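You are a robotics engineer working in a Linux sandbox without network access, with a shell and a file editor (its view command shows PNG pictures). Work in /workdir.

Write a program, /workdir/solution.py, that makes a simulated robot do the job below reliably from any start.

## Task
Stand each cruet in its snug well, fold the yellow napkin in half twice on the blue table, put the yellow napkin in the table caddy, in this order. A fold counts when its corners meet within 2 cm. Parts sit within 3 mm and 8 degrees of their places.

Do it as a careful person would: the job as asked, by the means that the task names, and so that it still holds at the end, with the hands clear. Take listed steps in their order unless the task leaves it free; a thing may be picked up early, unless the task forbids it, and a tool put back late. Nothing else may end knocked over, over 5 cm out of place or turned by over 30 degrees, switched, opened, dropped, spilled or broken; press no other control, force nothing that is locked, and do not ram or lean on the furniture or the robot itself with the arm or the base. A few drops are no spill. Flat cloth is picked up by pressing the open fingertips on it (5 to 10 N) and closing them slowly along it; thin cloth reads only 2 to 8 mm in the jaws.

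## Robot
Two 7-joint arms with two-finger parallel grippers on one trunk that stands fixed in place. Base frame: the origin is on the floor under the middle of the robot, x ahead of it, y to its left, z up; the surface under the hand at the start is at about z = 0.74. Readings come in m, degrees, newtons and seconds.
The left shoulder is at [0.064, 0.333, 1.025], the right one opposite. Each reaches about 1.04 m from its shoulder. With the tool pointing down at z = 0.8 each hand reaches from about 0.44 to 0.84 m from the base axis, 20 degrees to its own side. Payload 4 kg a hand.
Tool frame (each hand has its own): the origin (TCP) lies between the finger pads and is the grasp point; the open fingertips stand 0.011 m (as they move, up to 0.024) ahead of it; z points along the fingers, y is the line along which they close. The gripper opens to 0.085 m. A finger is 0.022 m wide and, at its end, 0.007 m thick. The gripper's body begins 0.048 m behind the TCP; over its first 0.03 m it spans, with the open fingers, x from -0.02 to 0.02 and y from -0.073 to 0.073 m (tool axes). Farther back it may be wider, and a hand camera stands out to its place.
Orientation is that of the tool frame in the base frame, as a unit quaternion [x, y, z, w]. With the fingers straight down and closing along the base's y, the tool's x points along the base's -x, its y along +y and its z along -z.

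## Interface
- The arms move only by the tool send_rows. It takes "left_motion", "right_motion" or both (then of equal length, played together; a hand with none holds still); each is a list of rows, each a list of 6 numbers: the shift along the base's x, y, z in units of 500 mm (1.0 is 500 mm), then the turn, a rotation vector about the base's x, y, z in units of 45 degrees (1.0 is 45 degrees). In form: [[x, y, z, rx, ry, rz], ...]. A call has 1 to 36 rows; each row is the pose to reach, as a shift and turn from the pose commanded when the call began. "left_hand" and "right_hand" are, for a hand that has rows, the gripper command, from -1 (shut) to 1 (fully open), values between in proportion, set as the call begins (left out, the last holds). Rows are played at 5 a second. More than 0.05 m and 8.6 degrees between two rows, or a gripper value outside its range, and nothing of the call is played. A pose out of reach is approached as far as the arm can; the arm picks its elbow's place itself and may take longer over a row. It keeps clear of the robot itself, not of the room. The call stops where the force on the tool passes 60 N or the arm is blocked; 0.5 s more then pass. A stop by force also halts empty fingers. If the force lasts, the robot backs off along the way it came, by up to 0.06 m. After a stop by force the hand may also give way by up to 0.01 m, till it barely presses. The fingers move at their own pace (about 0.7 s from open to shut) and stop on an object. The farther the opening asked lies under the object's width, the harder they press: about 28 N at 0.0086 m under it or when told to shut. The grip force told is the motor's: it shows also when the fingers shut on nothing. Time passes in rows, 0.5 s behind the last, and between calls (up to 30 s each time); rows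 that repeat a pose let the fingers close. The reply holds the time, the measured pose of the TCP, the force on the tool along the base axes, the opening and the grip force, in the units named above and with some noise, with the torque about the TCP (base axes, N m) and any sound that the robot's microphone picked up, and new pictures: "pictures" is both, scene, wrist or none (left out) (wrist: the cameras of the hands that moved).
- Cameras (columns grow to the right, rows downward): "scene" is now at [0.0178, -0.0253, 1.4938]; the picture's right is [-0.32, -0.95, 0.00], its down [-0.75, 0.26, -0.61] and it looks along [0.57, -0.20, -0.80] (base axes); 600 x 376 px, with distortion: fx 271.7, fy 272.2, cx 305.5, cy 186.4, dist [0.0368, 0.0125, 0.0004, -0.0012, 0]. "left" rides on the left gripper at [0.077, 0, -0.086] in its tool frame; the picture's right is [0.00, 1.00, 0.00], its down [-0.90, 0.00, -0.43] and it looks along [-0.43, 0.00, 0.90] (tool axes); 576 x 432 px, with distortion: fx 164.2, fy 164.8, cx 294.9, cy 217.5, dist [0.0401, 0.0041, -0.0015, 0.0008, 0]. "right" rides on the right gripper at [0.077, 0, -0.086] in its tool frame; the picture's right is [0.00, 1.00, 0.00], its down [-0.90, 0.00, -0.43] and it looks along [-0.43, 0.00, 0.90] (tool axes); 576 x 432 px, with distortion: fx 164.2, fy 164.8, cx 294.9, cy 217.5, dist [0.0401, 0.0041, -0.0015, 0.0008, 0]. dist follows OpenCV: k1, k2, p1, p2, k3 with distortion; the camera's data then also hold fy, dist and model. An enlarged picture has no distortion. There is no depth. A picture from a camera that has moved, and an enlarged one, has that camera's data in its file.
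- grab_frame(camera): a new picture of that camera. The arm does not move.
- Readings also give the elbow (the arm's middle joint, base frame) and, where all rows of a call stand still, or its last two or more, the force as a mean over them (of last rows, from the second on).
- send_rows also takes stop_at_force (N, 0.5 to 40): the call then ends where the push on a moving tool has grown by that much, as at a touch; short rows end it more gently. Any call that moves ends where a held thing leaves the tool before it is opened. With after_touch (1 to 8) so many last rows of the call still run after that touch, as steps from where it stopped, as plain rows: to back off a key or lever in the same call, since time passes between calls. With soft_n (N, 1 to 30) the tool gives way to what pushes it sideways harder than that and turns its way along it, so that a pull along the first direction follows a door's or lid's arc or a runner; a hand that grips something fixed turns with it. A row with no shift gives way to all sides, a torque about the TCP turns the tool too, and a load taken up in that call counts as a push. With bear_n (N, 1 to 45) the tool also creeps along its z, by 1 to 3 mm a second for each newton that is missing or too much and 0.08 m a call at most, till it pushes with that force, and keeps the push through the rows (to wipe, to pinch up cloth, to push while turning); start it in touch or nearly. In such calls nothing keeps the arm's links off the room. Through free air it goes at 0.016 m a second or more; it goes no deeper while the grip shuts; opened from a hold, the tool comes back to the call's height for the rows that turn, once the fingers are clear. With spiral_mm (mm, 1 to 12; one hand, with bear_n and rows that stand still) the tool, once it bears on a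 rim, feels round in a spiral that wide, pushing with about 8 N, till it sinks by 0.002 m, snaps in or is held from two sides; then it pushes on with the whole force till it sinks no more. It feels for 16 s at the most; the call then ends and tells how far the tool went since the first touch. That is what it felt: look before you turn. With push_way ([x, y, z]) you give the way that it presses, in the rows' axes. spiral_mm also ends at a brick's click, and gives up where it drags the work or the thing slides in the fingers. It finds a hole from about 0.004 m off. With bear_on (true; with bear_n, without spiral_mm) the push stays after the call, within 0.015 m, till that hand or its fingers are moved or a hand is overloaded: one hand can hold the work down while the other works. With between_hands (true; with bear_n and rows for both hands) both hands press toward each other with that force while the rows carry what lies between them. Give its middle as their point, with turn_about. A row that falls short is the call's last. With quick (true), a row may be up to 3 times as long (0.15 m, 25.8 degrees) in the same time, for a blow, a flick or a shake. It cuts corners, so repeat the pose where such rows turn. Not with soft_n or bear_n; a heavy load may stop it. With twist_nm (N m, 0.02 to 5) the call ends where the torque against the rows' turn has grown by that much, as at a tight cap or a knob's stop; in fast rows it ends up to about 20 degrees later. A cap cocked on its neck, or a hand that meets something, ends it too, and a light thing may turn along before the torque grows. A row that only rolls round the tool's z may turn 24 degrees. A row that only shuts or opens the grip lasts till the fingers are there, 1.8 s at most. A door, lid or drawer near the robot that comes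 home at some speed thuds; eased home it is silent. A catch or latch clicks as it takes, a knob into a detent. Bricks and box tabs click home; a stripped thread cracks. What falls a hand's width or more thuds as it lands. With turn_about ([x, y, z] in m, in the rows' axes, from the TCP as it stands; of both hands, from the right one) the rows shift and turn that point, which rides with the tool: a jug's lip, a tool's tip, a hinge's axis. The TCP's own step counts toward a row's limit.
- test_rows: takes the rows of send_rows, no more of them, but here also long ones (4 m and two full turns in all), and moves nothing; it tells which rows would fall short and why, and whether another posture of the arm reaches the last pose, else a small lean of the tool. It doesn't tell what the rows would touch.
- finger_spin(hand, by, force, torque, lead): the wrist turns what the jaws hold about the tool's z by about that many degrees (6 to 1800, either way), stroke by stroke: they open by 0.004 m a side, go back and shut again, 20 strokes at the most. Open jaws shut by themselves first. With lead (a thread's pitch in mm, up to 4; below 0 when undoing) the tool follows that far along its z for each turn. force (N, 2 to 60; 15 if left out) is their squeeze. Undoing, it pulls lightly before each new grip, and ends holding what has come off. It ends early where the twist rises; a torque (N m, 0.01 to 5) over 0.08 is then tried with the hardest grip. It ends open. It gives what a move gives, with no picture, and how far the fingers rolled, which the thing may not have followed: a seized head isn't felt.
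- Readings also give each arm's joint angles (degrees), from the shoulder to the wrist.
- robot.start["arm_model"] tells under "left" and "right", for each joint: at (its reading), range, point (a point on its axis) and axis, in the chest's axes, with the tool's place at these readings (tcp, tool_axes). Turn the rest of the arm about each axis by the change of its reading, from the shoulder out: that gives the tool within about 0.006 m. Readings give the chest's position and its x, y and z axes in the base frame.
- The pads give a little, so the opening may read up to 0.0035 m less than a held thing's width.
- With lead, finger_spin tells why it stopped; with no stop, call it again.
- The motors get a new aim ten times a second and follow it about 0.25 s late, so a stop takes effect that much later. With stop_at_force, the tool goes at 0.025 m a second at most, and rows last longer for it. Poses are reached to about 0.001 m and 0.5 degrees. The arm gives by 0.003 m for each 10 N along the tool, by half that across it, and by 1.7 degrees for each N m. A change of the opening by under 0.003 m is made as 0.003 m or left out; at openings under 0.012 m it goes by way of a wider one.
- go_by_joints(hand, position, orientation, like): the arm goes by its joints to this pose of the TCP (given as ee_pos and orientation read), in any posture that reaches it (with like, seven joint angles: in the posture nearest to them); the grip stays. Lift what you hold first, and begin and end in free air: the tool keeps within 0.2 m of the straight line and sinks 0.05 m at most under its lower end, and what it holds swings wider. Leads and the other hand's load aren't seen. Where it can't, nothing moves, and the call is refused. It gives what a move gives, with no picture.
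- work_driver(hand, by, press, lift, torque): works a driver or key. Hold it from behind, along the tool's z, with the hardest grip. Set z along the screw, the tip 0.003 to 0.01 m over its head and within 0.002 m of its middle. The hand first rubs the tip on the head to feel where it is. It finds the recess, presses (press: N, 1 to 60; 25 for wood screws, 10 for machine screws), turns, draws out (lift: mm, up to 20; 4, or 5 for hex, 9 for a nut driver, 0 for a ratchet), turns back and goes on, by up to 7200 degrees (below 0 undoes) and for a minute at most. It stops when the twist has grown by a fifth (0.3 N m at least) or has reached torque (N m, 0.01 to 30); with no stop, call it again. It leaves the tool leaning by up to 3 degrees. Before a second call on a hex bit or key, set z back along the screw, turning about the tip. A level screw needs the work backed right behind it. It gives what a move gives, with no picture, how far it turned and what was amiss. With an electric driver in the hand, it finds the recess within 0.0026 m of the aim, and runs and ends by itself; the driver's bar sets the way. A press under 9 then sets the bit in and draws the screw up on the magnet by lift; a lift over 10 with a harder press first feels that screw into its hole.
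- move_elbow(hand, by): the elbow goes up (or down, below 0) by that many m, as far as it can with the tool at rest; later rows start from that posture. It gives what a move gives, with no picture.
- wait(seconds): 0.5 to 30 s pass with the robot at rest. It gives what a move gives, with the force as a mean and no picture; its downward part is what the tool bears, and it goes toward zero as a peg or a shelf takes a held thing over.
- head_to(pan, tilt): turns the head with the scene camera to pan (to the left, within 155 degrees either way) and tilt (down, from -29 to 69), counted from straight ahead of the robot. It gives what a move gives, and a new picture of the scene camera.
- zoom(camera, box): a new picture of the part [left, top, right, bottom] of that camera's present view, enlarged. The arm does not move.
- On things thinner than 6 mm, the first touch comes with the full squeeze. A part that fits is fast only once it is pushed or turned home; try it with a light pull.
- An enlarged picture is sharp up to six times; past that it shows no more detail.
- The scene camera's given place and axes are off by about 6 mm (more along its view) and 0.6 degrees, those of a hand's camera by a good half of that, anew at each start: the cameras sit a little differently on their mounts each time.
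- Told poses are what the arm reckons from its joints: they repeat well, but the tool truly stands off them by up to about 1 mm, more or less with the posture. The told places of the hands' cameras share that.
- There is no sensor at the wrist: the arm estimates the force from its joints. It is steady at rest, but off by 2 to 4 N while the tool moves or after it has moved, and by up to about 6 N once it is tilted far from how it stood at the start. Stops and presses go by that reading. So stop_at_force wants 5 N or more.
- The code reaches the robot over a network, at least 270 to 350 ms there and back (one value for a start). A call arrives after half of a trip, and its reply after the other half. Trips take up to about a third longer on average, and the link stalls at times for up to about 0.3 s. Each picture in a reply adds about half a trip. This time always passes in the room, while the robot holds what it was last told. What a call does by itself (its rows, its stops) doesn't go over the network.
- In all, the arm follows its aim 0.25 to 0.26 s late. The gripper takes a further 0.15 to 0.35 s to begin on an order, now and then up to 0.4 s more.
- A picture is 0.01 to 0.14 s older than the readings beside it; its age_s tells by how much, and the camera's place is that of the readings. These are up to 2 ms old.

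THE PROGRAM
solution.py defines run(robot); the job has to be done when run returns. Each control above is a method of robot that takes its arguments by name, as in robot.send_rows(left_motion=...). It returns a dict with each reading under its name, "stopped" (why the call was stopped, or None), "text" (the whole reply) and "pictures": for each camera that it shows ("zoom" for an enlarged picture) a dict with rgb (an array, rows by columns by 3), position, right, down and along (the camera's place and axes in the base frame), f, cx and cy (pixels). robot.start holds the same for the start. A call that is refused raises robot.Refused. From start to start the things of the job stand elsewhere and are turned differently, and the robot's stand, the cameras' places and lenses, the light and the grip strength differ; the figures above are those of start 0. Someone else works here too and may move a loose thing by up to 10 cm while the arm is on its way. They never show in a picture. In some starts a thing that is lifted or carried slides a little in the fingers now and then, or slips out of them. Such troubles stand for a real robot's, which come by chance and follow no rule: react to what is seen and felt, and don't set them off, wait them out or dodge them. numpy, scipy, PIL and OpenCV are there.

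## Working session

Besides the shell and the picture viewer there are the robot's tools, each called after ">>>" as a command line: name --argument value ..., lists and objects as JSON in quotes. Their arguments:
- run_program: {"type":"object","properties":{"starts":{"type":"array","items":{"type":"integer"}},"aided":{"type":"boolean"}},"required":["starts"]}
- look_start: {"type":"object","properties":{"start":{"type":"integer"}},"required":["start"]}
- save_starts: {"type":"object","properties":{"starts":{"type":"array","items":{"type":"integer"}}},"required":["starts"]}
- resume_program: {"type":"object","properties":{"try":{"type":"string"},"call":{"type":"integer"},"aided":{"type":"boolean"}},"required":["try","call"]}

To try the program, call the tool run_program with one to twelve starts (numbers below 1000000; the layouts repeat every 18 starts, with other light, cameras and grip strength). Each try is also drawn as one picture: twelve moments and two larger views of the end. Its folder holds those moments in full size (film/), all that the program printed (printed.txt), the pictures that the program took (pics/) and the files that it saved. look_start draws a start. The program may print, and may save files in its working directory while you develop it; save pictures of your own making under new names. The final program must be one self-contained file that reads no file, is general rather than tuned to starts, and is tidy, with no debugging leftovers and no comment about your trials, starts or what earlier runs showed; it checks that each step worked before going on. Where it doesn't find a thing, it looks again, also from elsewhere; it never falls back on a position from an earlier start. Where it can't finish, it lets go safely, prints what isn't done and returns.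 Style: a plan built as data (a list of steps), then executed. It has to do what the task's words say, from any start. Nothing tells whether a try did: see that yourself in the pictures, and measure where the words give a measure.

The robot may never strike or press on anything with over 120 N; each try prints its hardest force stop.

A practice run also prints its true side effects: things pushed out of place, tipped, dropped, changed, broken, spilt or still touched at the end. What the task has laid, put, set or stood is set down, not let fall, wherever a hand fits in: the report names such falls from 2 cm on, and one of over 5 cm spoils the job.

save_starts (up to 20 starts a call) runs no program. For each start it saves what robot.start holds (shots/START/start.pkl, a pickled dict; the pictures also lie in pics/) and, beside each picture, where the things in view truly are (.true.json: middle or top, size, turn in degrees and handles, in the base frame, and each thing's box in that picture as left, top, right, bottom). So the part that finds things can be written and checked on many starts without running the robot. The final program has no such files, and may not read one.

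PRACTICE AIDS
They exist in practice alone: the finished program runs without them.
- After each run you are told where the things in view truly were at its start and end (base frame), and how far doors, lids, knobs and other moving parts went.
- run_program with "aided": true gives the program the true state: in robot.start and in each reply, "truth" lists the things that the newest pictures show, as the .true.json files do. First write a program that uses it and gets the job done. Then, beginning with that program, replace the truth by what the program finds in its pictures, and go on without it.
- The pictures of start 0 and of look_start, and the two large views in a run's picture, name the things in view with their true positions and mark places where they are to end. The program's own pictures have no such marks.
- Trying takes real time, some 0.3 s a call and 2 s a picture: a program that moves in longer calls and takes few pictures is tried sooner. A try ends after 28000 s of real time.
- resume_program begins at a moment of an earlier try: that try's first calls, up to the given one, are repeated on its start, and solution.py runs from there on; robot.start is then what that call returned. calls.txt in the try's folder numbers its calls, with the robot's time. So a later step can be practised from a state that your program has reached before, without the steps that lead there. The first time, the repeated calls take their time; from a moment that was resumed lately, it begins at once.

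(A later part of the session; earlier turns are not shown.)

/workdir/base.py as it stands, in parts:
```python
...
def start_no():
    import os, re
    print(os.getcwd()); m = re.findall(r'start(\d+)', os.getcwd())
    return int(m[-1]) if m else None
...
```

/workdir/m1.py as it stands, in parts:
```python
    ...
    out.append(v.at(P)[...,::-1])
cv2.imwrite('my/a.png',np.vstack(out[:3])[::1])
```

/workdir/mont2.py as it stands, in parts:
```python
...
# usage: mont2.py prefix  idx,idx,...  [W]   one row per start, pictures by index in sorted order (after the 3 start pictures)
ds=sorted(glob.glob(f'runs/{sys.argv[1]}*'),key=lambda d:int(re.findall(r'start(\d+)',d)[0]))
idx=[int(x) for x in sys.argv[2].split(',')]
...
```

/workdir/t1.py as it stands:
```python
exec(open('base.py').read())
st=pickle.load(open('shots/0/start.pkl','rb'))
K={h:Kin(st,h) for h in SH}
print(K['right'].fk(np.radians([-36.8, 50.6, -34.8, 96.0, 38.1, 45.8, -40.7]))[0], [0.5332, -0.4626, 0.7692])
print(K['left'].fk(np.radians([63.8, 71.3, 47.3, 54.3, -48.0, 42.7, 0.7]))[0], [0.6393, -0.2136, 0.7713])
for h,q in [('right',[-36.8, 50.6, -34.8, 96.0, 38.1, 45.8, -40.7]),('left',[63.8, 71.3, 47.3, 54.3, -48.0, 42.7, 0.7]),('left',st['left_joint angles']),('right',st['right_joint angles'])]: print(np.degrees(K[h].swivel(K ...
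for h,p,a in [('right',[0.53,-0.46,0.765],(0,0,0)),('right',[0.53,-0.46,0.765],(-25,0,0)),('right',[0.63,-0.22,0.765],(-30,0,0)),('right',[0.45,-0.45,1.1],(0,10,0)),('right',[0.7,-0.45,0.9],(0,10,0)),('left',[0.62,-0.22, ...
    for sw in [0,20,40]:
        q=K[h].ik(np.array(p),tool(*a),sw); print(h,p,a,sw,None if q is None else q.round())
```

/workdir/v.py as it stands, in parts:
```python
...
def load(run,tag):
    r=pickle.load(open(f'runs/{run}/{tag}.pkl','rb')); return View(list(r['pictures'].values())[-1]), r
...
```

```bash
mkdir -p /workdir/src /workdir/old; cd /workdir; mv e?.py t1.py m?.py old/; cat > src/core.py <<'EOF'
"""Stand six cruets in their wells, fold the napkin in half twice and lay it in the caddy.

Lengths are in metres and angles in degrees, in the robot's base frame. A pose is a pair of a
position and a rotation. The plan is a list of steps, built in `build_plan` and worked off in `run`.
"""
from collections import namedtuple

import cv2
import numpy as np
from scipy import ndimage
from scipy.optimize import least_squares
from scipy.spatial.transform import Rotation

TABLE_Z = 0.74
UP = np.array([0.0, 0.0, 1.0])
HANDS = ("left", "right")
FULL_GAP = 0.085
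WRIST_TO_TCP = 0.3095
WRIST_REACH = 0.70


class Failure(Exception):
    """A step did not work; the message tells what was seen or felt."""


# ---------------------------------------------------------------- geometry

def heading(angle):
    """Level unit vector (or vectors) at `angle` from the base's x axis."""
    a = np.radians(angle)
    return np.stack([np.cos(a), np.sin(a), np.zeros_like(a)], -1)


def angle_of(v):
    return float(np.degrees(np.arctan2(v[1], v[0])))


def wrap(angle):
    return (angle + 180.0) % 360.0 - 180.0


def norm(v):
    return np.linalg.norm(v, axis=-1)


def unit(v):
    return v / np.maximum(norm(v), 1e-12)[..., None]


def at_height(p, z):
    return np.array([p[0], p[1], z], float)


def tool(yaw, tilt, roll=180.0):
    """Fingers down, leaning by `tilt` toward `yaw`; with roll 180 the camera leads."""
    return Rotation.from_euler("ZYZ", [yaw, 180.0 - tilt, roll], degrees=True)


def tip_reach(gap):
    """How far the fingertips stand ahead of the TCP at this opening."""
    return 0.024 - 0.013 * (gap / FULL_GAP) ** 2


# ---------------------------------------------------------------- pictures

class View:
    """An enlarged, distortion-free picture with its pinhole camera."""

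    def __init__(self, rgb, origin, axes, focal, centre):
        self.rgb, self.origin, self.axes, self.focal, self.centre = rgb, origin, axes, focal, centre

    def corrected(self, error):
        """The same picture with the camera shifted by error[:3] and turned by error[3:]."""
        axes = Rotation.from_rotvec(error[3:]).as_matrix() @ self.axes
        return View(self.rgb, self.origin + error[:3] @ self.axes, axes, self.focal, self.centre)

    def pixels(self, points):
        d = (points - self.origin) @ self.axes.T
        return self.centre + self.focal * d[..., :2] / np.maximum(d[..., 2:], 1e-3)

    def inside(self, pixels, margin=2):
        size = np.array(self.rgb.shape[1::-1])
        return np.all((pixels >= margin) & (pixels < size - margin), -1)

    def on_plane(self, pixels, z):
        """Where the rays through these pixels meet the level plane at height z."""
        x = (pixels - self.centre) / self.focal
        rays = np.concatenate([x, np.ones_like(x[..., :1])], -1) @ self.axes
        return self.origin + rays * (z - self.origin[2]) / rays[..., 2:]


def sample(image, pixels):
    """Values of an image at a two-dimensional array of pixel places."""
    return cv2.remap(image, pixels.astype(np.float32), None, cv2.INTER_LINEAR, borderMode=cv2.BORDER_REPLICATE)


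# ---------------------------------------------------------------- the robot

class Arm:
    """Kinematics of one arm, from the robot's own model of it."""

    def __init__(self, start, hand):
        model, chest = start["arm_model"][hand], np.array(start["chest position"])
        self.side = 1 if hand == "left" else -1
        self.home = np.radians(model["at"])
        self.limits = np.array(model["range"])
        self.points = np.array(model["point"]) + chest
        self.axes = unit(np.array(model["axis"]))
        self.tcp = np.array(model["tcp"]) + chest
        self.frame = Rotation.from_matrix(np.array(model["tool_axes"]).T).as_matrix()
        self.shoulder = self.points[1]

    def bearing(self, point):
        return angle_of(point - self.shoulder)

    def stretch(self, pose):
        """Distance of the wrist from the shoulder at this pose."""
        return norm(pose[0] - pose[1].apply(UP * WRIST_TO_TCP) - self.shoulder)

    def forward(self, joints):
        turn, shift, points, axes = np.eye(3), np.zeros(3), [], []
        for point, axis, change in zip(self.points, self.axes, joints - self.home):
            points.append(turn @ point + shift)
            axes.append(turn @ axis)
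            step = cv2.Rodrigues(axes[-1] * change)[0]
            turn, shift = step @ turn, step @ (shift - points[-1]) + points[-1]
        return turn @ self.tcp + shift, turn @ self.frame, np.array(points), np.array(axes)

    def swivel(self, points):
        """How far the elbow leans outward from straight above the shoulder-wrist line."""
        line = unit(points[5] - points[1])
        aside = unit(np.cross(UP, line))
        elbow = points[3] - points[1]
        return self.side * np.arctan2(elbow @ aside, elbow @ np.cross(line, aside))

    def solve(self, pose, swivel=20.0):
        """Joint angles for a pose with the elbow up, or None if there are none within the limits."""
        goal, frame, lean = pose[0], pose[1].as_matrix(), np.radians(swivel)
        toward = np.radians(self.bearing(goal - frame[:, 2] * WRIST_TO_TCP))
        joints = np.array([-self.side * toward - lean, 0.8, -lean, 1.3, lean, 0.9, 0.0])
        _, now, _, axes = self.forward(joints)
        d = now.T @ frame
        joints[6] = np.arctan2(d[1, 0] - d[0, 1], d[0, 0] + d[1, 1]) * np.sign(axes[6] @ now[:, 2])
        for _ in range(30):
            tcp, now, points, axes = self.forward(joints)
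            turn = cv2.Rodrigues(frame @ now.T)[0].ravel()
            miss = np.r_[goal - tcp, 0.3 * turn, 0.1 * (lean - self.swivel(points))]
            if np.abs(miss).max() < 5e-4:
                angles = wrap(np.degrees(joints))
                free = (angles > self.limits[:, 0] + 4) & (angles < self.limits[:, 1] - 4)
                return angles if free.all() else None
            slopes = np.vstack([np.cross(axes, tcp - points).T, 0.3 * axes.T, np.zeros(7)])
            for i in range(4):
                moved = points.copy()
                moved[i + 1:] += 1e-4 * np.cross(axes[i], points[i + 1:] - points[i])
                slopes[6, i] = 1e3 * (self.swivel(moved) - self.swivel(points))
            step = np.linalg.solve(slopes.T @ slopes + 1e-5 * np.eye(7), slopes.T @ miss)
            joints = joints + step * min(1.0, 0.4 / np.abs(step).max())
        return None


class Rig:
    """The robot with its latest readings: moves in base coordinates, and calibrated views."""

    def __init__(self, robot):
        self.robot, self.state = robot, robot.start
        self.arms = {hand: Arm(robot.start, hand) for hand in HANDS}
        self.lenses = {name: self.view_of(picture) for name, picture in robot.start["pictures"].items()}
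        self.start_poses = {hand: self.pose(hand) for hand in HANDS}
        self.camera_errors = {name: np.zeros(6) for name in self.lenses}

    @staticmethod
    def view_of(picture):
        axes = np.array([picture["right"], picture["down"], picture["along"]], float)
        return View(picture["rgb"], np.array(picture["position"], float), axes, picture["f"],
                    np.array([picture["cx"], picture["cy"]]))

    def call(self, name, **arguments):
        reply = getattr(self.robot, name)(**arguments)
        if "left_ee_pos" in reply:
            self.state = reply
        DEV.called(self, name, arguments, reply)  #dbg
        return reply

    def pose(self, hand):
        return np.array(self.state[hand + "_ee_pos"]), Rotation.from_quat(self.state[hand + "_orientation"])

    def gap(self, hand):
        return self.state[hand + "_finger_gap"]

    def follow(self, paths, step=0.045, grip=None, hold=1, **options):
        """Lead the hands together through their poses; returns why the robot stopped, if it did."""
        rows = {hand: [self.pose(hand)] for hand in paths}
        for goals in zip(*paths.values()):
            legs = [(rows[hand][-1], p - rows[hand][-1][0], (r * rows[hand][-1][1].inv()).as_rotvec())
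                    for hand, (p, r) in zip(paths, goals)]
            count = int(max(max(norm(shift) / step, np.degrees(norm(turn)) / 7.5) for _, shift, turn in legs)) + 1
            for hand, ((p, r), shift, turn) in zip(paths, legs):
                rows[hand] += [(p + shift * k / count, Rotation.from_rotvec(turn * k / count) * r)
                               for k in range(1, count + 1)]
        rows = {hand: poses[1:] + poses[-1:] * hold for hand, poses in rows.items()}
        for first in range(0, len(next(iter(rows.values()))), 36):
            arguments = dict(options)
            for hand, poses in rows.items():
                p0, r0 = self.pose(hand)
                arguments[hand + "_motion"] = [
                    np.r_[(p - p0) / 0.5, (r * r0.inv()).as_rotvec(degrees=True) / 45].tolist()
                    for p, r in poses[first:first + 36]]
                if grip is not None:
                    arguments[hand + "_hand"] = float(np.clip(2 * grip / FULL_GAP - 1, -1, 1))
            stopped = self.call("send_rows", **arguments)["stopped"]
            if stopped:
                return stopped
        return None

    def move(self, hand, *poses, **options):
        return self.follow({hand: poses}, **options)

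    def shift(self, hand, by, **options):
        p, r = self.pose(hand)
        return self.move(hand, (p + by, r), **options)

    def grip(self, hand, gap):
        return self.shift(hand, np.zeros(3), grip=gap, hold=0)

    def swing(self, hand, pose):
        """Go through free air by the joints, into the posture with the elbow up."""
        for swivel in (20, 0, 40, -20):
            joints = self.arms[hand].solve(pose, swivel)
            if joints is None:
                continue
            try:
                self.call("go_by_joints", hand=hand, position=pose[0].tolist(),
                          orientation=pose[1].as_quat().tolist(), like=joints.tolist())
                return
            except self.robot.Refused:
                DEV.log("refused swing", swivel)  #dbg
                continue
        self.move(hand, pose)

    def camera(self, name):
        """The whole view of a camera from where it is now, without a picture."""
        lens = self.lenses[name]
        if name not in HANDS:
            return lens
        (p0, r0), (p, r) = self.start_poses[name], self.pose(name)
        turn = r * r0.inv()
        return View(lens.rgb, p + turn.apply(lens.origin - p0), turn.apply(lens.axes), lens.focal, lens.centre)

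    def look(self, name, point, radius):
        """An enlarged picture of what lies within `radius` of a point."""
        whole = self.camera(name)
        size = np.array(whole.rgb.shape[1::-1])
        corners = whole.pixels(point + radius * np.vstack([heading(np.arange(0, 360, 45)), UP * 0.5]))
        low, high = corners.min(0), corners.max(0)
        half = size / 2 * np.clip(((high - low) / size).max(), 1 / 6, 1)
        middle = np.clip((low + high) / 2, half, size - half)
        box = np.r_[middle - half, middle + half].round().astype(int).tolist()
        picture = self.call("zoom", camera=name, box=box)["pictures"]["zoom"]
        return self.view_of(picture).corrected(self.camera_errors[name])
EOF
cat > src/dev.py <<'EOF'

import pickle, os
np.set_printoptions(precision=4, suppress=True, linewidth=200)
class Dev:
    def __init__(s): s.f=None; s.T={}; s.n=0; s.tag=''; s.last=None
    def log(s,*a):
        if s.f is None: s.f=open('log.txt','w')
        print(*a,file=s.f,flush=True)
    def truth(s,r):
        for t in r.get('truth') or []:
            if 'centre' in t: s.T[t['name']]=t
    def called(s,rig,name,args,r):
        s.n+=1; s.truth(r)
        if name=='zoom':
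            p=dict(r['pictures']['zoom']); p['rgb']=cv2.imencode('.png',p['rgb'][...,::-1])[1]
            pickle.dump(dict(pic=p,cam=args['camera'],tag=s.tag,err=rig.camera_errors[args['camera']].copy(),truth=r.get('truth'),
                state={k:v for k,v in rig.state.items() if k not in('pictures','text','truth','arm_model')}),open(f'v{s.n:03d}_{s.tag}.pkl','wb'))
            s.log(s.n,'zoom',args['camera'],s.tag); return
        hs=[h for h in HANDS if h+'_motion' in args or args.get('hand')==h]
        st=rig.state
        s.log(s.n,name,'t',st['time'],{k:v for k,v in args.items() if 'motion' not in k and k not in('position','orientation','like')},
              *[f"{h} {st[h+'_ee_pos']} F {st[h+'_contact_force']} gap {st[h+'_finger_gap']} q {[round(x) for x in st[h+'_joint angles']]}" for h in hs],'STOP '+r['stopped'] if r.get('stopped') else '')
        extra=[l for l in r.get('text','').split('\n') if l.strip() and not l.startswith(('left_','right_','time','chest','head','truth','stopped'))]
        if extra: s.log('     ',' | '.join(extra)[:400])
DEV=Dev()
def load_view(f,corrected=True):
    d=pickle.load(open(f,'rb')); p=dict(d['pic']); p['rgb']=np.ascontiguousarray(cv2.imdecode(p['rgb'],1)[...,::-1])
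    v=Rig.view_of(p); v=v.corrected(d['err']) if corrected else v
    v.d=d; return v
EOF
cat > src/x1.py <<'EOF'

RING_Z = 0.772
WELL_FLOOR_Z = 0.747
Cruet = namedtuple("Cruet", "name diameter height shoulder well")
CRUETS = [Cruet("herb", .021, .060, .060, .125), Cruet("pepper", .026, .066, .066, .0875), Cruet("salt", .031, .072, .072, .045),
          Cruet("mustard", .036, .060, .060, -.0025), Cruet("vinegar", .041, .095, .058, -.055), Cruet("oil", .046, .105, .062, -.1125)]
GRASP_HEIGHT = 0.050

def hand_spheres(gap):
    a, t = gap / 2, tip_reach(gap)
    finger = [(x, a + 0.004, t - d, 0.005) for x in (-0.007, 0.007) for d in (0.004, 0.014, 0.024)]
    finger += [(x, a + y, t - d, r) for s, y, d, r in ((0.005, 0.007, 0.034, 0.009), (0.009, 0.008, 0.047, 0.011), (0.004, 0.022, 0.05, 0.010)) for x in (-s, s)]
    finger += [(0, a / 2 + 0.042, -0.058, 0.013), (0, 0.058, -0.08, 0.014)]
    body = [(0, 0, -0.10, 0.04), (0, 0, -0.13, 0.04)] + [(0, 0, z, 0.048) for z in (-0.17, -0.21, -0.26, -0.31)]
    camera = [(0.08, y, -0.10, 0.03) for y in (-0.02, 0, 0.02)]
    return np.array(finger + [(x, -y, z, r) for x, y, z, r in finger] + body + camera)

def posts(cruet, foot):
    r = cruet.diameter / 2
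    out = [(foot[0], foot[1], r, foot[2] + cruet.shoulder)]
    if cruet.shoulder < cruet.height:
        out += [(foot[0], foot[1], r * 0.7, foot[2] + cruet.shoulder + 0.015), (foot[0], foot[1], 0.009, foot[2] + cruet.height)]
    return out

def clearance(pose, spheres, obstacles):
    if not len(obstacles): return 1.0
    c = (pose[0] + pose[1].apply(spheres[:, :3]))[:, None]; o = np.array(obstacles)
    side, over = norm(c[..., :2] - o[:, :2]) - o[:, 2], c[..., 2] - o[:, 3]
    return float((np.hypot(np.maximum(side, 0), np.maximum(over, 0)) + np.minimum(np.maximum(side, over), 0) - spheres[:, 3:]).min())

def best_heading(arm, point, tilt, gap, obstacles):
    spheres = hand_spheres(gap); ranked = []
    for off in range(-80, 81, 10):
        pose = (point, tool(arm.bearing(point) + off, tilt))
        if 0.30 < arm.stretch(pose) < WRIST_REACH - 0.005:
            c = clearance(pose, spheres, obstacles)
            ranked.append((min(c, 0.012) - abs(off) * 3e-5, c, pose))
    for score, c, pose in sorted(ranked, key=lambda e: -e[0]):
        if arm.solve(pose) is not None and arm.solve((pose[0] + UP * 0.1, pose[1])) is not None:
            return score, c, pose
    return -1, -1, None

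def plan_carry(arm, cruet, foot, well, obstacles):
    options = []
    for tilt in (25, 35, 45, 55):
        a = best_heading(arm, foot + UP * GRASP_HEIGHT, tilt, cruet.diameter + 0.014, obstacles)
        b = best_heading(arm, well + UP * GRASP_HEIGHT, tilt, cruet.diameter + 0.006, obstacles)
        options.append((min(a[0], b[0]) + 0.1 * max(a[0], b[0]) - tilt * 2e-5, tilt, a, b))
    return max(options, key=lambda o: o[0])

def run(robot):
    rig = Rig(robot); DEV.truth(robot.start); T = DEV.T; arm = rig.arms['right']
    def look(tag, *a): DEV.tag = tag; return rig.look(*a)
    rig.move('left', (np.array([0.36, 0.36, 1.08]), rig.pose('left')[1]))
    rig.swing('right', (np.array([0.33, -0.72, 1.08]), tool(-50, 0)))
    look('table', 'scene', np.array([0.68, -0.30, 0.75]), 0.55)
    look('scruets', 'scene', np.array([0.60, -0.67, 0.77]), 0.24)
    cad = T['table caddy']
    def well(c): cad = T['table caddy']; return at_height(cad['centre'], WELL_FLOOR_Z) + heading(cad['yaw']) * c.well + heading(cad['yaw'] + 90) * 0.114
    def foot(c): t = T[c.name + ' cruet']; return at_height(t['centre'], t['foot_top_z'][0])
    look('scaddy', 'scene', np.array(cad['centre']), 0.22)
    C = at_height(np.mean([foot(c) for c in CRUETS], 0), 0.78)
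    for i, (dy, tilt, roll) in enumerate([(-35, 40, 180), (35, 40, 180), (0, 15, 180)]):
        R = tool(arm.bearing(C) + dy, tilt, roll); ax = R.apply([-0.43, 0, 0.90]); dn = R.apply([-0.90, 0, -0.43])
        p = C - 0.34 * unit(ax - 0.15 * dn) - R.apply([0.077, 0, -0.086])
        rig.swing('right', (p, R)); look(f'survey{i}', 'right', C, 0.2)
    M = at_height(well(CRUETS[3]), RING_Z)
    for i, (dy, tilt, roll, d) in enumerate([(0, 45, 100, 0.17), (0, 68, 180, 0.2), (0, 45, 260, 0.17), (0, 42, 180, 0.15)]):
        R = tool(arm.bearing(M) + dy, tilt, roll)
        rig.swing('right', (M - R.apply([0.03, 0, d]), R)); look(f'cal{i}', 'right', M, 0.16)
    left = list(CRUETS); done = []
    while left:
        plans = []
        for c in left:
            obs = [p for o in left if o != c for p in posts(o, foot(o))] + [p for o in done for p in posts(o, well(o))]
            plans.append((c, obs, plan_carry(arm, c, foot(c), well(c), obs)))
            if min(plans[-1][2][2][1], plans[-1][2][3][1]) > 0.006: break
        c, obs, (sc, tilt, a, b) = max(plans, key=lambda p: min(p[2][2][1], p[2][3][1]))
        DEV.log('PLAN', c.name, tilt, round(a[1], 4), round(b[1], 4))
        R = a[2][1]; g = c.diameter + 0.014
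        top = max(rig.pose('right')[0][2], 0.90)
        rig.move('right', (at_height(rig.pose('right')[0], top), rig.pose('right')[1]), (at_height(a[2][0], 0.90) - heading(angle_of(R.apply(UP))) * 0.04, R), grip=0.085)
        for k in range(3):
            f0 = foot(c); look(c.name + '_hover', 'right', f0 + UP * c.height / 2, 0.08)
            if norm(foot(c) - f0) < 0.003: break
            print('moved', c.name, foot(c) - f0, rig.state['time'])
            obs = [p for o in left if o != c for p in posts(o, foot(o))] + [p for o in done for p in posts(o, well(o))]
            sc, tilt, a, b = plan_carry(arm, c, foot(c), well(c), obs); R = a[2][1]
            rig.move('right', (at_height(a[2][0], 0.90) - heading(angle_of(R.apply(UP))) * 0.04, R))
        f0 = foot(c); G = f0 + UP * GRASP_HEIGHT
        rig.move('right', (at_height(G, 0.90), R), (at_height(G, f0[2] + c.height + 0.028), R), grip=g)
        look(c.name + '_near', 'right', f0 + UP * c.height * 0.7, 0.05)
        if norm(foot(c) - f0) > 0.003: print('moved late', c.name, foot(c) - f0); rig.shift('right', UP * 0.06); continue
        rig.move('right', (G, R), step=0.02, stop_at_force=10)
        rig.grip('right', 0.0); look(c.name + '_held', 'right', G, 0.05); gap = rig.gap('right')
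        def inhand():
            t = T[c.name + ' cruet']; p, r = rig.pose('right'); y = angle_of(r.apply(UP))
            return Rotation.from_euler('z', -y, degrees=True).apply(np.array(t['centre']) - p).round(4), t['tilt']
        h0 = inhand()
        W = well(c) + UP * GRASP_HEIGHT; R2 = b[2][1]; back = W - heading(angle_of(R2.apply(UP))) * 0.06
        sp = np.vstack([hand_spheres(c.diameter), np.r_[R.inv().apply(UP * (c.diameter / 2 - GRASP_HEIGHT - 0.005)), c.diameter / 2 + 0.003]])
        for z in np.arange(0.85, 0.95, 0.01):
            if min(clearance((at_height(G + (back - G) * s, z), tool(angle_of(R.apply(UP)) * (1 - s) + s * angle_of(R2.apply(UP)), tilt)), sp, obs) for s in np.linspace(0.03, 1, 30)) > 0.01: break
        st = rig.move('right', (at_height(G, z), R), (at_height(back, z), R2), step=0.035, hold=2)
        look(c.name + '_well', 'right', at_height(W, RING_Z), 0.09); look(c.name + '_carried', 'right', rig.pose('right')[0], 0.05)
        h1 = inhand(); DEV.log('INHAND', c.name, gap, h0, h1, z)
        if st or norm(h1[0] - h0[0]) > 0.0018 or h1[1] > 2: print(c.name, 'slid', h0, h1, st, rig.gap('right'))
        if st or rig.gap('right') < c.diameter - 0.008:
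            look(c.name + '_lost', 'scene', np.array([0.68, -0.30, 0.75]), 0.55); print(T[c.name + ' cruet']); left.remove(c); continue
        W = well(c) + UP * GRASP_HEIGHT
        rig.move('right', (at_height(W, z), R2), (at_height(W, RING_Z + GRASP_HEIGHT + 0.008), R2), step=0.03, hold=2)
        rig.move('right', (W - UP * 0.004, R2), step=0.01, stop_at_force=10)
        if rig.pose('right')[0][2] > W[2] + 0.004:
            print(c.name, 'rim at', rig.pose('right')[0][2] - GRASP_HEIGHT)
            rig.shift('right', np.zeros(3), hold=2, bear_n=10, push_way=[0, 0, -1], spiral_mm=5)
        DEV.log('SEAT', c.name, rig.pose('right')[0] - W)
        rig.grip('right', c.diameter + 0.006)
        rig.move('right', (at_height(W, 0.90), R2), step=0.03)
        look(c.name + '_stood', 'right', W, 0.08)
        left.remove(c); done.append(c)
    print([(c.name[:3], ((foot(c) - well(c)) * 1000).round().astype(int).tolist(), T[c.name + ' cruet']['tilt']) for c in done])
    rig.move('right', (np.array([0.5, -0.45, 1.0]), tool(0, 20)))
    R = tool(arm.bearing(M) * 0 + rig.arms['left'].bearing(M), 55, 0)
    p = M + UP * 0.04 - 0.24 * R.apply([-0.43, 0, 0.9]) - R.apply([0.077, 0, -0.086]); p[2] = max(p[2], 0.90)
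    rig.swing('left', (p, R)); look('side', 'left', M + UP * 0.04, 0.15)
    look('side2', 'left', well(CRUETS[5]) * 0.5 + well(CRUETS[4]) * 0.5 + UP * 0.06, 0.07); look('side3', 'left', well(CRUETS[1]) * 0.5 + well(CRUETS[2]) * 0.5 + UP * 0.05, 0.08)
EOF
cat > mk.py <<'EOF'
import sys
final='--final' in sys.argv
parts=[open(f'src/{a}.py').read() for a in sys.argv[1:] if not a.startswith('--')]
s=''.join(parts)
if final: s=''.join(l for l in s.splitlines(True) if not l.rstrip().endswith('#dbg'))
open('solution.py','w').write(s)
compile(s,'solution.py','exec')
EOF
python mk.py core dev x1
```

```text
(no output)
```

>>> run_program --starts '[4,7]' --aided true

```text
start 4: the program ran to its end; ended at 284 s after 118 calls; force stops 0; side effects: none; picture: runs/012_start4/film.png
truly, at the start (base frame, m): table caddy middle [0.666, 0.079, 0.753], turned -94.0 degrees; oil cruet middle [0.708, -0.57, 0.798], turned -90.0 degrees; vinegar cruet middle [0.616, -0.654, 0.793], turned -71.0 degrees; mustard cruet middle [0.601, -0.578, 0.776], turned 17.0 degrees; salt cruet middle [0.775, -0.702, 0.776], turned -100.0 degrees; pepper cruet middle [0.7, -0.647, 0.779], turned -110.0 degrees; herb cruet middle [0.506, -0.512, 0.77], turned 63.0 degrees; yellow napkin middle [0.591, -0.334, 0.749], its own corners [[0.703, -0.172, 0.741], [0.56, -0.191, 0.741], [0.459, -0.492, 0.741], [0.631, -0.468, 0.741]], 47% lying open; blue table top [0.813, -0.26, 0.74], turned -90.0 degrees; table caddy top [0.633, 0.081, 0.747], turned -94.0 degrees; cork tray middle [0.628, -0.61, 0.747], turned -90.0 degrees
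truly, at the end (base frame, m): table caddy middle [0.664, 0.076, 0.753], turned -95.0 degrees; oil cruet middle [0.789, 0.182, 0.799], turned -12.0 degrees; vinegar cruet middle [0.783, 0.126, 0.794], turned 11.0 degrees; mustard cruet middle [0.78, 0.074, 0.777], turned 121.0 degrees; salt cruet middle [0.775, 0.025, 0.783], turned -46.0 degrees; pepper cruet middle [0.773, -0.017, 0.78], turned -31.0 degrees; herb cruet middle [0.769, -0.054, 0.777], turned 106.0 degrees; yellow napkin middle [0.591, -0.334, 0.749], its own corners [[0.703, -0.172, 0.741], [0.56, -0.191, 0.741], [0.459, -0.492, 0.741], [0.631, -0.468, 0.741]], 47% lying open; blue table top [0.813, -0.26, 0.74], turned -90.0 degrees; table caddy top [0.631, 0.079, 0.747], turned -95.0 degrees; cork tray middle [0.628, -0.61, 0.747], turned -90.0 degrees; coffee jug middle [0.927, 0.4, 0.975], turned 0.0 degrees; blue t-shirt middle [1.069, 0.116, 0.773], its own corners (two of the hem, then the upper outer ends) [[1.004, 0.114, 0.741], [1.058, 0.11, 0.741], [1.105, 0.018, 0.741], [1.016, 0.189, 0.741]], the middle of its top edge [1.136, 0.104, 0.742], 18% lying open; radio tuning knob middle [1.049, 0.341, 0.956], turned to 0.0 degrees (shut 0.0, open 270.0)
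truly, parts that move: right buffet top drawer slides from 0 (shut) to 290 (open) mm: 0 at the start, 0 to 0 on the way, 0 at the end; radio tuning knob turns from 0 (shut) to 270 (open) degrees: 0 at the start, 0 to 0 on the way, 0 at the end
herb rim at 0.7664
salt rim at 0.7673
mustard rim at 0.757
oil rim at 0.7686999999999999
[('her', [2, 4, 0], 0), ('sal', [1, 4, 0], 0), ('vin', [1, 5, 0], 0), ('pep', [3, 4, 0], 0), ('mus', [2, 5, 0], 0), ('oil', [2, 4, 0], 0)]

start 7: the program ran to its end; ended at 294 s after 120 calls; force stops 0; side effects: none; picture: runs/012_start7/film.png
truly, at the start (base frame, m): table caddy middle [0.701, 0.062, 0.753], turned 9.0 degrees; oil cruet middle [0.535, -0.587, 0.798], turned -52.0 degrees; vinegar cruet middle [0.732, -0.665, 0.793], turned -170.0 degrees; mustard cruet middle [0.628, -0.57, 0.776], turned -90.0 degrees; salt cruet middle [0.659, -0.635, 0.782], turned -91.0 degrees; pepper cruet middle [0.611, -0.626, 0.779], turned -79.0 degrees; herb cruet middle [0.493, -0.709, 0.77], turned -156.0 degrees; yellow napkin middle [0.609, -0.348, 0.749], its own corners [[0.731, -0.193, 0.741], [0.584, -0.205, 0.741], [0.474, -0.503, 0.741], [0.644, -0.484, 0.741]], 47% lying open; blue table top [0.813, -0.26, 0.74], turned -90.0 degrees; table caddy top [0.706, 0.028, 0.747], turned 9.0 degrees; cork tray middle [0.628, -0.61, 0.747], turned -90.0 degrees
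truly, at the end (base frame, m): table caddy middle [0.701, 0.062, 0.753], turned 9.0 degrees; oil cruet middle [0.569, 0.157, 0.799], turned 9.0 degrees; vinegar cruet middle [0.627, 0.166, 0.794], turned -118.0 degrees; mustard cruet middle [0.678, 0.174, 0.777], turned -9.0 degrees; salt cruet middle [0.725, 0.181, 0.783], turned -42.0 degrees; pepper cruet middle [0.767, 0.187, 0.78], turned -43.0 degrees; herb cruet middle [0.805, 0.193, 0.777], turned -81.0 degrees; yellow napkin middle [0.609, -0.348, 0.749], its own corners [[0.731, -0.193, 0.741], [0.584, -0.205, 0.741], [0.474, -0.503, 0.741], [0.644, -0.484, 0.741]], 47% lying open; blue table top [0.813, -0.26, 0.74], turned -90.0 degrees; table caddy top [0.706, 0.028, 0.747], turned 9.0 degrees; cork tray middle [0.628, -0.61, 0.747], turned -90.0 degrees; coffee jug middle [0.927, 0.4, 0.975], turned 0.0 degrees
truly, parts that move: radio tuning knob turns from 0 (shut) to 270 (open) degrees: 0 at the start, 0 to 0 on the way, 0 at the end; radio volume knob turns from 0 (shut) to 270 (open) degrees: 0 at the start, 0 to 0 on the way, 0 at the end; right buffet top drawer slides from 0 (shut) to 290 (open) mm: 0 at the start, 0 to 0 on the way, 0 at the end
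herb rim at 0.7657999999999999
salt slid (array([ 0.0009, -0.0006, -0.0146]), 0) (array([-0.0005, -0.0005, -0.0173]), 0) None 0.0304
salt rim at 0.7679999999999999
mustard slid (array([-0.0001, -0.0004, -0.0199]), 0) (array([-0.0005, -0.0007, -0.0241]), 0) None 0.0352
mustard rim at 0.7697999999999999
vinegar rim at 0.7686
oil rim at 0.7666
pepper rim at 0.7658999999999999
[('her', [-2, -1, 0], 0), ('sal', [-3, -1, 0], 0), ('mus', [-3, 0, 0], 0), ('vin', [-2, 0, 0], 0), ('oil', [-3, 0, 0], 0), ('pep', [-3, -1, 0], 0)]
```

```bash
cd /workdir; sed -n 1,75p runs/012_start7/log.txt | cut -c1-250; cat > mv.py <<'EOF'
import sys,glob,re,pickle,cv2,numpy as np
# usage: mv.py runglob tagregex W cols
fs=[f for d in sorted(glob.glob(f'runs/{sys.argv[1]}'),key=lambda d:(d[:8],int(re.findall(r'start(\d+)',d)[0]))) for f in sorted(glob.glob(d+'/v*.pkl')) if re.search(sys.argv[2],f.split('/')[-1][:-4])]
W=int(sys.argv[3]); cols=int(sys.argv[4]); H=W*3//4; rows=[]
for f in fs:
    im=cv2.imdecode(pickle.load(open(f,'rb'))['pic']['rgb'],1); s=min(W/im.shape[1],H/im.shape[0]); im=cv2.resize(im,None,fx=s,fy=s,interpolation=cv2.INTER_AREA)
    o=np.zeros((H,W,3),np.uint8); o[:im.shape[0],:im.shape[1]]=im[:H,:W]
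    cv2.putText(o,f.split('start')[1][:-4],(3,12),0,0.42,(0,0,255),1); rows.append(o)
while len(rows)%cols: rows.append(rows[0]*0)
cv2.imwrite('my/a.png',np.vstack([np.hstack(rows[i:i+cols]) for i in range(0,len(rows),cols)])); print(len(fs))
EOF
python mv.py 012_start7 'side|survey|salt_|cal' 400 4
```

```text
1 send_rows t 4.2 {} left [0.3598, 0.36, 1.08] F [-0.5, -0.9, -2.5] gap 0.0851 q [74, -10, 71, 103, 9, 80, 175] 
      left joints allow a turn about the tool's z of: [60.0, -360.0]
2 go_by_joints t 12.2 {'hand': 'right'} right [0.33, -0.7206, 1.0801] F [0.0, -0.2, -0.2] gap 0.0851 q [-75, 26, -33, 71, 14, 87, -6] 
3 zoom scene table
4 zoom scene scruets
5 zoom scene scaddy
6 go_by_joints t 20.3 {'hand': 'right'} right [0.5487, -0.5099, 0.9779] F [-0.2, -3.1, 0.5] gap 0.0851 q [-30, 28, -42, 106, 70, 61, -112] 
7 zoom right survey0
8 go_by_joints t 31.8 {'hand': 'right'} right [0.4736, -0.6477, 0.9772] F [-1.0, -2.1, 2.0] gap 0.0851 q [-86, 28, -40, 106, -29, 34, 81] 
9 zoom right survey1
10 go_by_joints t 38.2 {'hand': 'right'} right [0.5746, -0.6127, 1.0171] F [-0.4, -1.4, -0.2] gap 0.0851 q [-47, 32, -32, 75, 20, 63, -14] 
11 zoom right survey2
12 go_by_joints t 44.7 {'hand': 'right'} right [0.6037, 0.073, 0.8881] F [-2.8, -1.3, 1.3] gap 0.0851 q [15, 43, -31, 102, 118, 16, -24] 
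13 zoom right cal0
14 go_by_joints t 52.2 {'hand': 'right'} right [0.5288, 0.0497, 0.8189] F [-2.1, -1.5, 0.5] gap 0.0851 q [39, 58, 1, 129, 1, -75, 0] 
15 zoom right cal1
16 go_by_joints t 57.3 {'hand': 'right'} right [0.5667, 0.1178, 0.8888] F [-2.6, -2.7, 1.7] gap 0.0851 q [42, 38, 0, 103, -16, -7, -66] 
17 zoom right cal2
18 go_by_joints t 65.1 {'hand': 'right'} right [0.5865, 0.0959, 0.8639] F [-2.0, -1.6, 1.6] gap 0.0851 q [20, 46, -30, 100, 108, 18, -96] 
19 zoom right cal3
PLAN herb 45 0.0378 0.6058
20 send_rows t 70.9 {'right_hand': 1.0} right [0.4623, -0.6828, 0.8996] F [-0.5, -3.2, 1.3] gap 0.0851 q [-67, 30, -33, 128, 147, 25, -141] 
      right joints allow a turn about the tool's z of: [110.0, -350.0]
21 zoom right herb_hover
22 send_rows t 73.8 {'right_hand': -0.17647058823529405} right [0.4928, -0.7083, 0.8277] F [-0.3, -1.8, 1.2] gap 0.0347 q [-64, 45, -32, 123, 151, 35, -140] 
      right joints allow a turn about the tool's z of: [130.0, -350.0]
23 zoom right herb_near
24 send_rows t 76.9 {'stop_at_force': 10} right [0.4928, -0.7093, 0.7901] F [-0.1, -2.1, 0.6] gap 0.0347 q [-64, 52, -32, 123, 155, 41, -141] 
      right joints allow a turn about the tool's z of: [130.0, -340.0]
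25 send_rows t 78.6 {'right_hand': -1.0} right [0.4928, -0.7094, 0.7904] F [0.0, -2.2, 0.9] gap 0.0205 q [-64, 52, -32, 123, 155, 41, -141] 
      right joints allow a turn about the tool's z of: [130.0, -340.0]
26 zoom right herb_held
27 send_rows t 86.4 {} right [0.7578, 0.1595, 0.9197] F [-2.2, -2.1, 2.1] gap 0.0205 q [17, 64, -48, 57, 70, 35, -38] 
      right joints allow a turn about the tool's z of: [210.0, -210.0]
28 zoom right herb_well
29 zoom right herb_carried
INHAND herb 0.0205 (array([-0.0009, -0.0002, -0.0204]), 1) (array([-0.0001, -0.0005, -0.0197]), 1) 0.92
30 send_rows t 89.9 {} right [0.8066, 0.1942, 0.8301] F [-2.5, -1.3, 1.6] gap 0.0205 q [23, 78, -49, 38, 69, 34, -28] 
      right joints allow a turn about the tool's z of: [200.0, -200.0]
31 send_rows t 92.1 {'stop_at_force': 10} right [0.8061, 0.1951, 0.8158] F [-4.1, -1.3, 3.9] gap 0.0205 q [23, 79, -47, 38, 69, 33, -29] STOP stopped in row 4 (right hand): the force on the tool changed by as much as was asked; the commanded pose now
      right joints allow a turn about the tool's z of: [200.0, -200.0]
32 send_rows t 95.9 {'bear_n': 10, 'push_way': [0, 0, -1], 'spiral_mm': 5} right [0.8042, 0.1944, 0.7974] F [-2.2, -2.9, 2.8] gap 0.0205 q [24, 79, -44, 40, 71, 30, -34] STOP stopped in row 3 (right hand): it sank and bears again, or is held from two
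      right joints allow a turn about the tool's z of: [200.0, -210.0] | the right tool went since the first touch: [-0.002, -0.0007, -0.0185]
SEAT herb [-0.0024  0.0002  0.0004]
33 send_rows t 97.4 {'right_hand': -0.3647058823529411} right [0.8042, 0.1943, 0.7973] F [-1.7, -3.1, 2.5] gap 0.0271 q [24, 79, -44, 40, 71, 30, -34] 
      right joints allow a turn about the tool's z of: [200.0, -210.0]
34 send_rows t 99.2 {} right [0.8066, 0.1945, 0.8994] F [-1.4, -2.0, 1.4] gap 0.0271 q [24, 73, -50, 34, 63, 41, -22] 
      right joints allow a turn about the tool's z of: [160.0, -200.0]
35 zoom right herb_stood
PLAN salt 35 0.0066 0.0411
36 send_rows t 106.0 {'right_hand': 1.0} right [0.6206, -0.6237, 0.9005] F [-0.2, -2.8, 2.3] gap 0.0849 q [-59, 42, -44, 99, 61, 21, -37] 
      right joints allow a turn about the tool's z of: [250.0, -220.0]
37 zoom right salt_hover
38 send_rows t 108.3 {'right_hand': 0.0588235294117645} right [0.6599, -0.6346, 0.8457] F [-0.9, -2.7, 3.2] gap 0.0449 q [-52, 49, -36, 94, 66, 18, -42] 
      right joints allow a turn about the tool's z of: [250.0, -220.0]
39 zoom right salt_near
40 send_rows t 111.9 {'stop_at_force': 10} right [0.6582, -0.6351, 0.7961] F [-0.4, -2.0, 1.4] gap 0.0449 q [-44, 51, -23, 95, 75, 7, -54] 
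      right joints allow a turn about the tool's z of: [270.0, -230.0]
41 send_rows t 114.1 {'right_hand': -1.0} right [0.6583, -0.6352, 0.7966] F [-0.2, -1.2, 1.4] gap 0.0304 q [-44, 51, -23, 95, 75, 7, -54] 
      right joints allow a turn about the tool's z of: [270.0, -230.0]
42 zoom right salt_held
43 send_rows t 121.1 {} right [0.6801, 0.1447, 0.8693] F [-2.9, -1.1, 0.6] gap 0.0304 q [17, 61, -48, 68, 68, 38, -41] 
      right joints allow a turn about the tool's z of: [210.0, -220.0]
44 zoom right salt_well
45 zoom right salt_carried
INHAND salt 0.0304 (array([ 0.0009, -0.0006, -0.0146]), 0) (array([-0.0005, -0.0005, -0.0173]), 0) 0.87
46 send_rows t 124.5 {} right [0.7276, 0.1815, 0.8294] F [-1.3, -1.7, 1.1] gap 0.0304 q [22, 71, -48, 50, 64, 42, -29] 
      right joints allow a turn about the tool's z of: [200.0, -200.0]
47 send_rows t 126.5 {'stop_at_force': 10} right [0.7262, 0.1827, 0.818] F [-4.4, -3.0, 1.8] gap 0.0304 q [22, 72, -47, 50, 64, 41, -30] STOP stopped in row 3 (right hand): the force on the tool changed by as much as was asked; the commanded pose now
      right joints allow a turn about the tool's z of: [200.0, -200.0]
48 send_rows t 130.3 {'bear_n': 10, 'push_way': [0, 0, -1], 'spiral_mm': 5} right [0.725, 0.1815, 0.8005] F [-2.9, -1.7, 2.4] gap 0.0304 q [23, 72, -44, 52, 66, 37, -34] STOP stopped in row 3 (right hand): it sank and bears again, or is held from two
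      right joints allow a turn about the tool's z of: [200.0, -210.0] | the right tool went since the first touch: [-0.0012, -0.0009, -0.0175]
SEAT salt [-0.0026 -0.0001  0.0035]
49 send_rows t 131.8 {'right_hand': -0.12941176470588245} right [0.7251, 0.1814, 0.8004] F [-1.7, -2.2, 1.1] gap 0.0373 q [23, 72, -44, 52, 66, 37, -34] 
      right joints allow a turn about the tool's z of: [200.0, -210.0]
16
```

View /workdir/my/a.png

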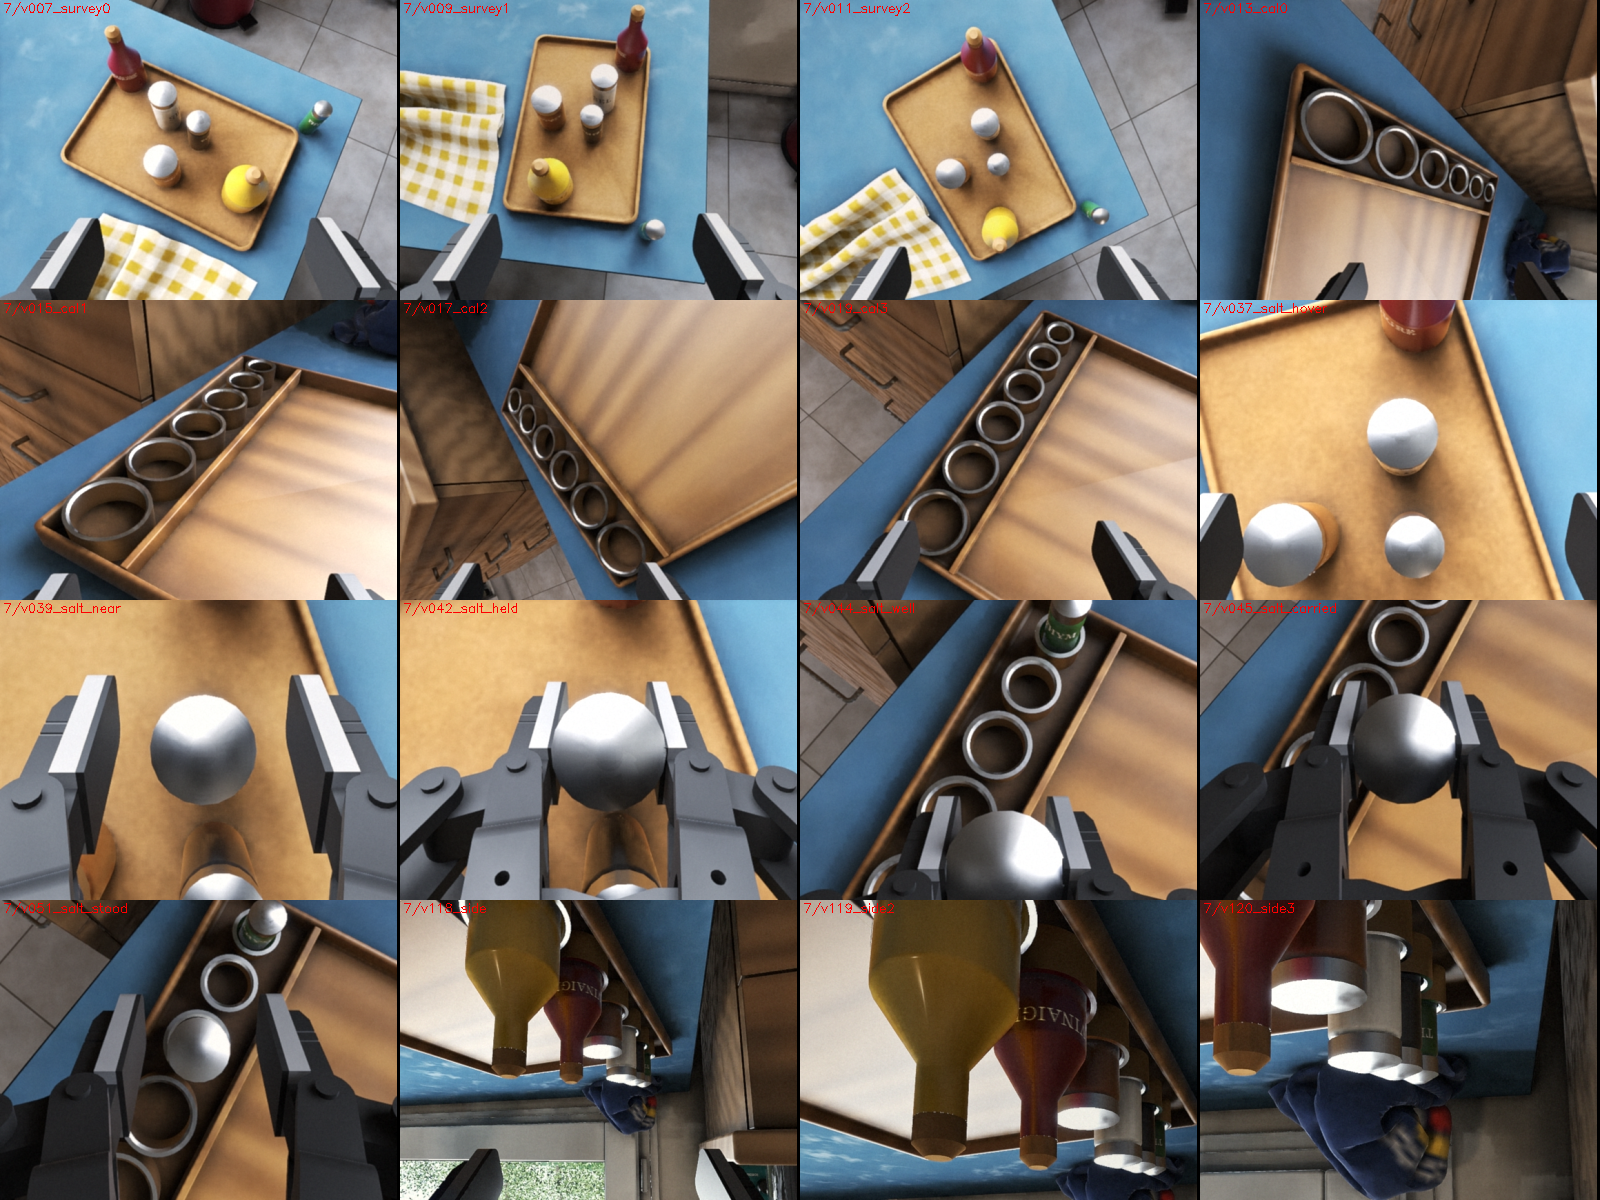

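```bash
cd /workdir; cat > lib.py <<'EOF'
import sys,glob,os
def load(*parts):
    g={}
    for p in parts: exec(compile(open(f'/workdir/src/{p}.py').read(),f'/workdir/src/{p}.py','exec'),g)
    g['DEV'].f=open(os.devnull,'w')
    sys._getframe(1).f_globals.update({k:v for k,v in g.items() if not k.startswith('__')})
    return g
EOF
cat > m3.py <<'EOF'
from lib import *; load('core','dev')
out=[]
fs=sorted(glob.glob('runs/012_start4/v*side*.pkl'))
for nm,f in [('oil',1),('vinegar',1),('mustard',0),('salt',2),('pepper',2),('herb',2)]:
    v=load_view(fs[f]); t=[t for t in v.d['truth'] if t['name']==nm+' cruet']
    if not t: continue
    F=at_height(t[0]['centre'],0.747); e=unit(np.cross(UP,v.origin-F))
    a,h=np.meshgrid(np.arange(-0.03,0.03,0.0002),np.arange(0.12,0.0,-0.0002))
    im=sample(v.rgb,v.pixels(F+a[...,None]*e+h[...,None]*UP))[...,::-1].copy()
    for k in range(0,120,10): cv2.line(im,(0,600-k*5),(12,600-k*5),(0,0,255)); cv2.putText(im,str(k),(14,604-k*5),0,0.35,(0,0,255))
    for k in range(-25,26,5): cv2.line(im,(150+k*5,0),(150+k*5,10),(0,0,255))
    print(nm,v.origin-F); out.append(im)
cv2.imwrite('my/a.png',np.hstack(out))
EOF
python m3.py
```

```text
oil [-0.231  -0.0271  0.1396]
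vinegar [-0.225   0.0289  0.1396]
mustard [-0.2219  0.0809  0.1396]
salt [-0.2169  0.1299  0.1396]
pepper [-0.2149  0.1719  0.1396]
herb [-0.2109  0.2089  0.1396]
```

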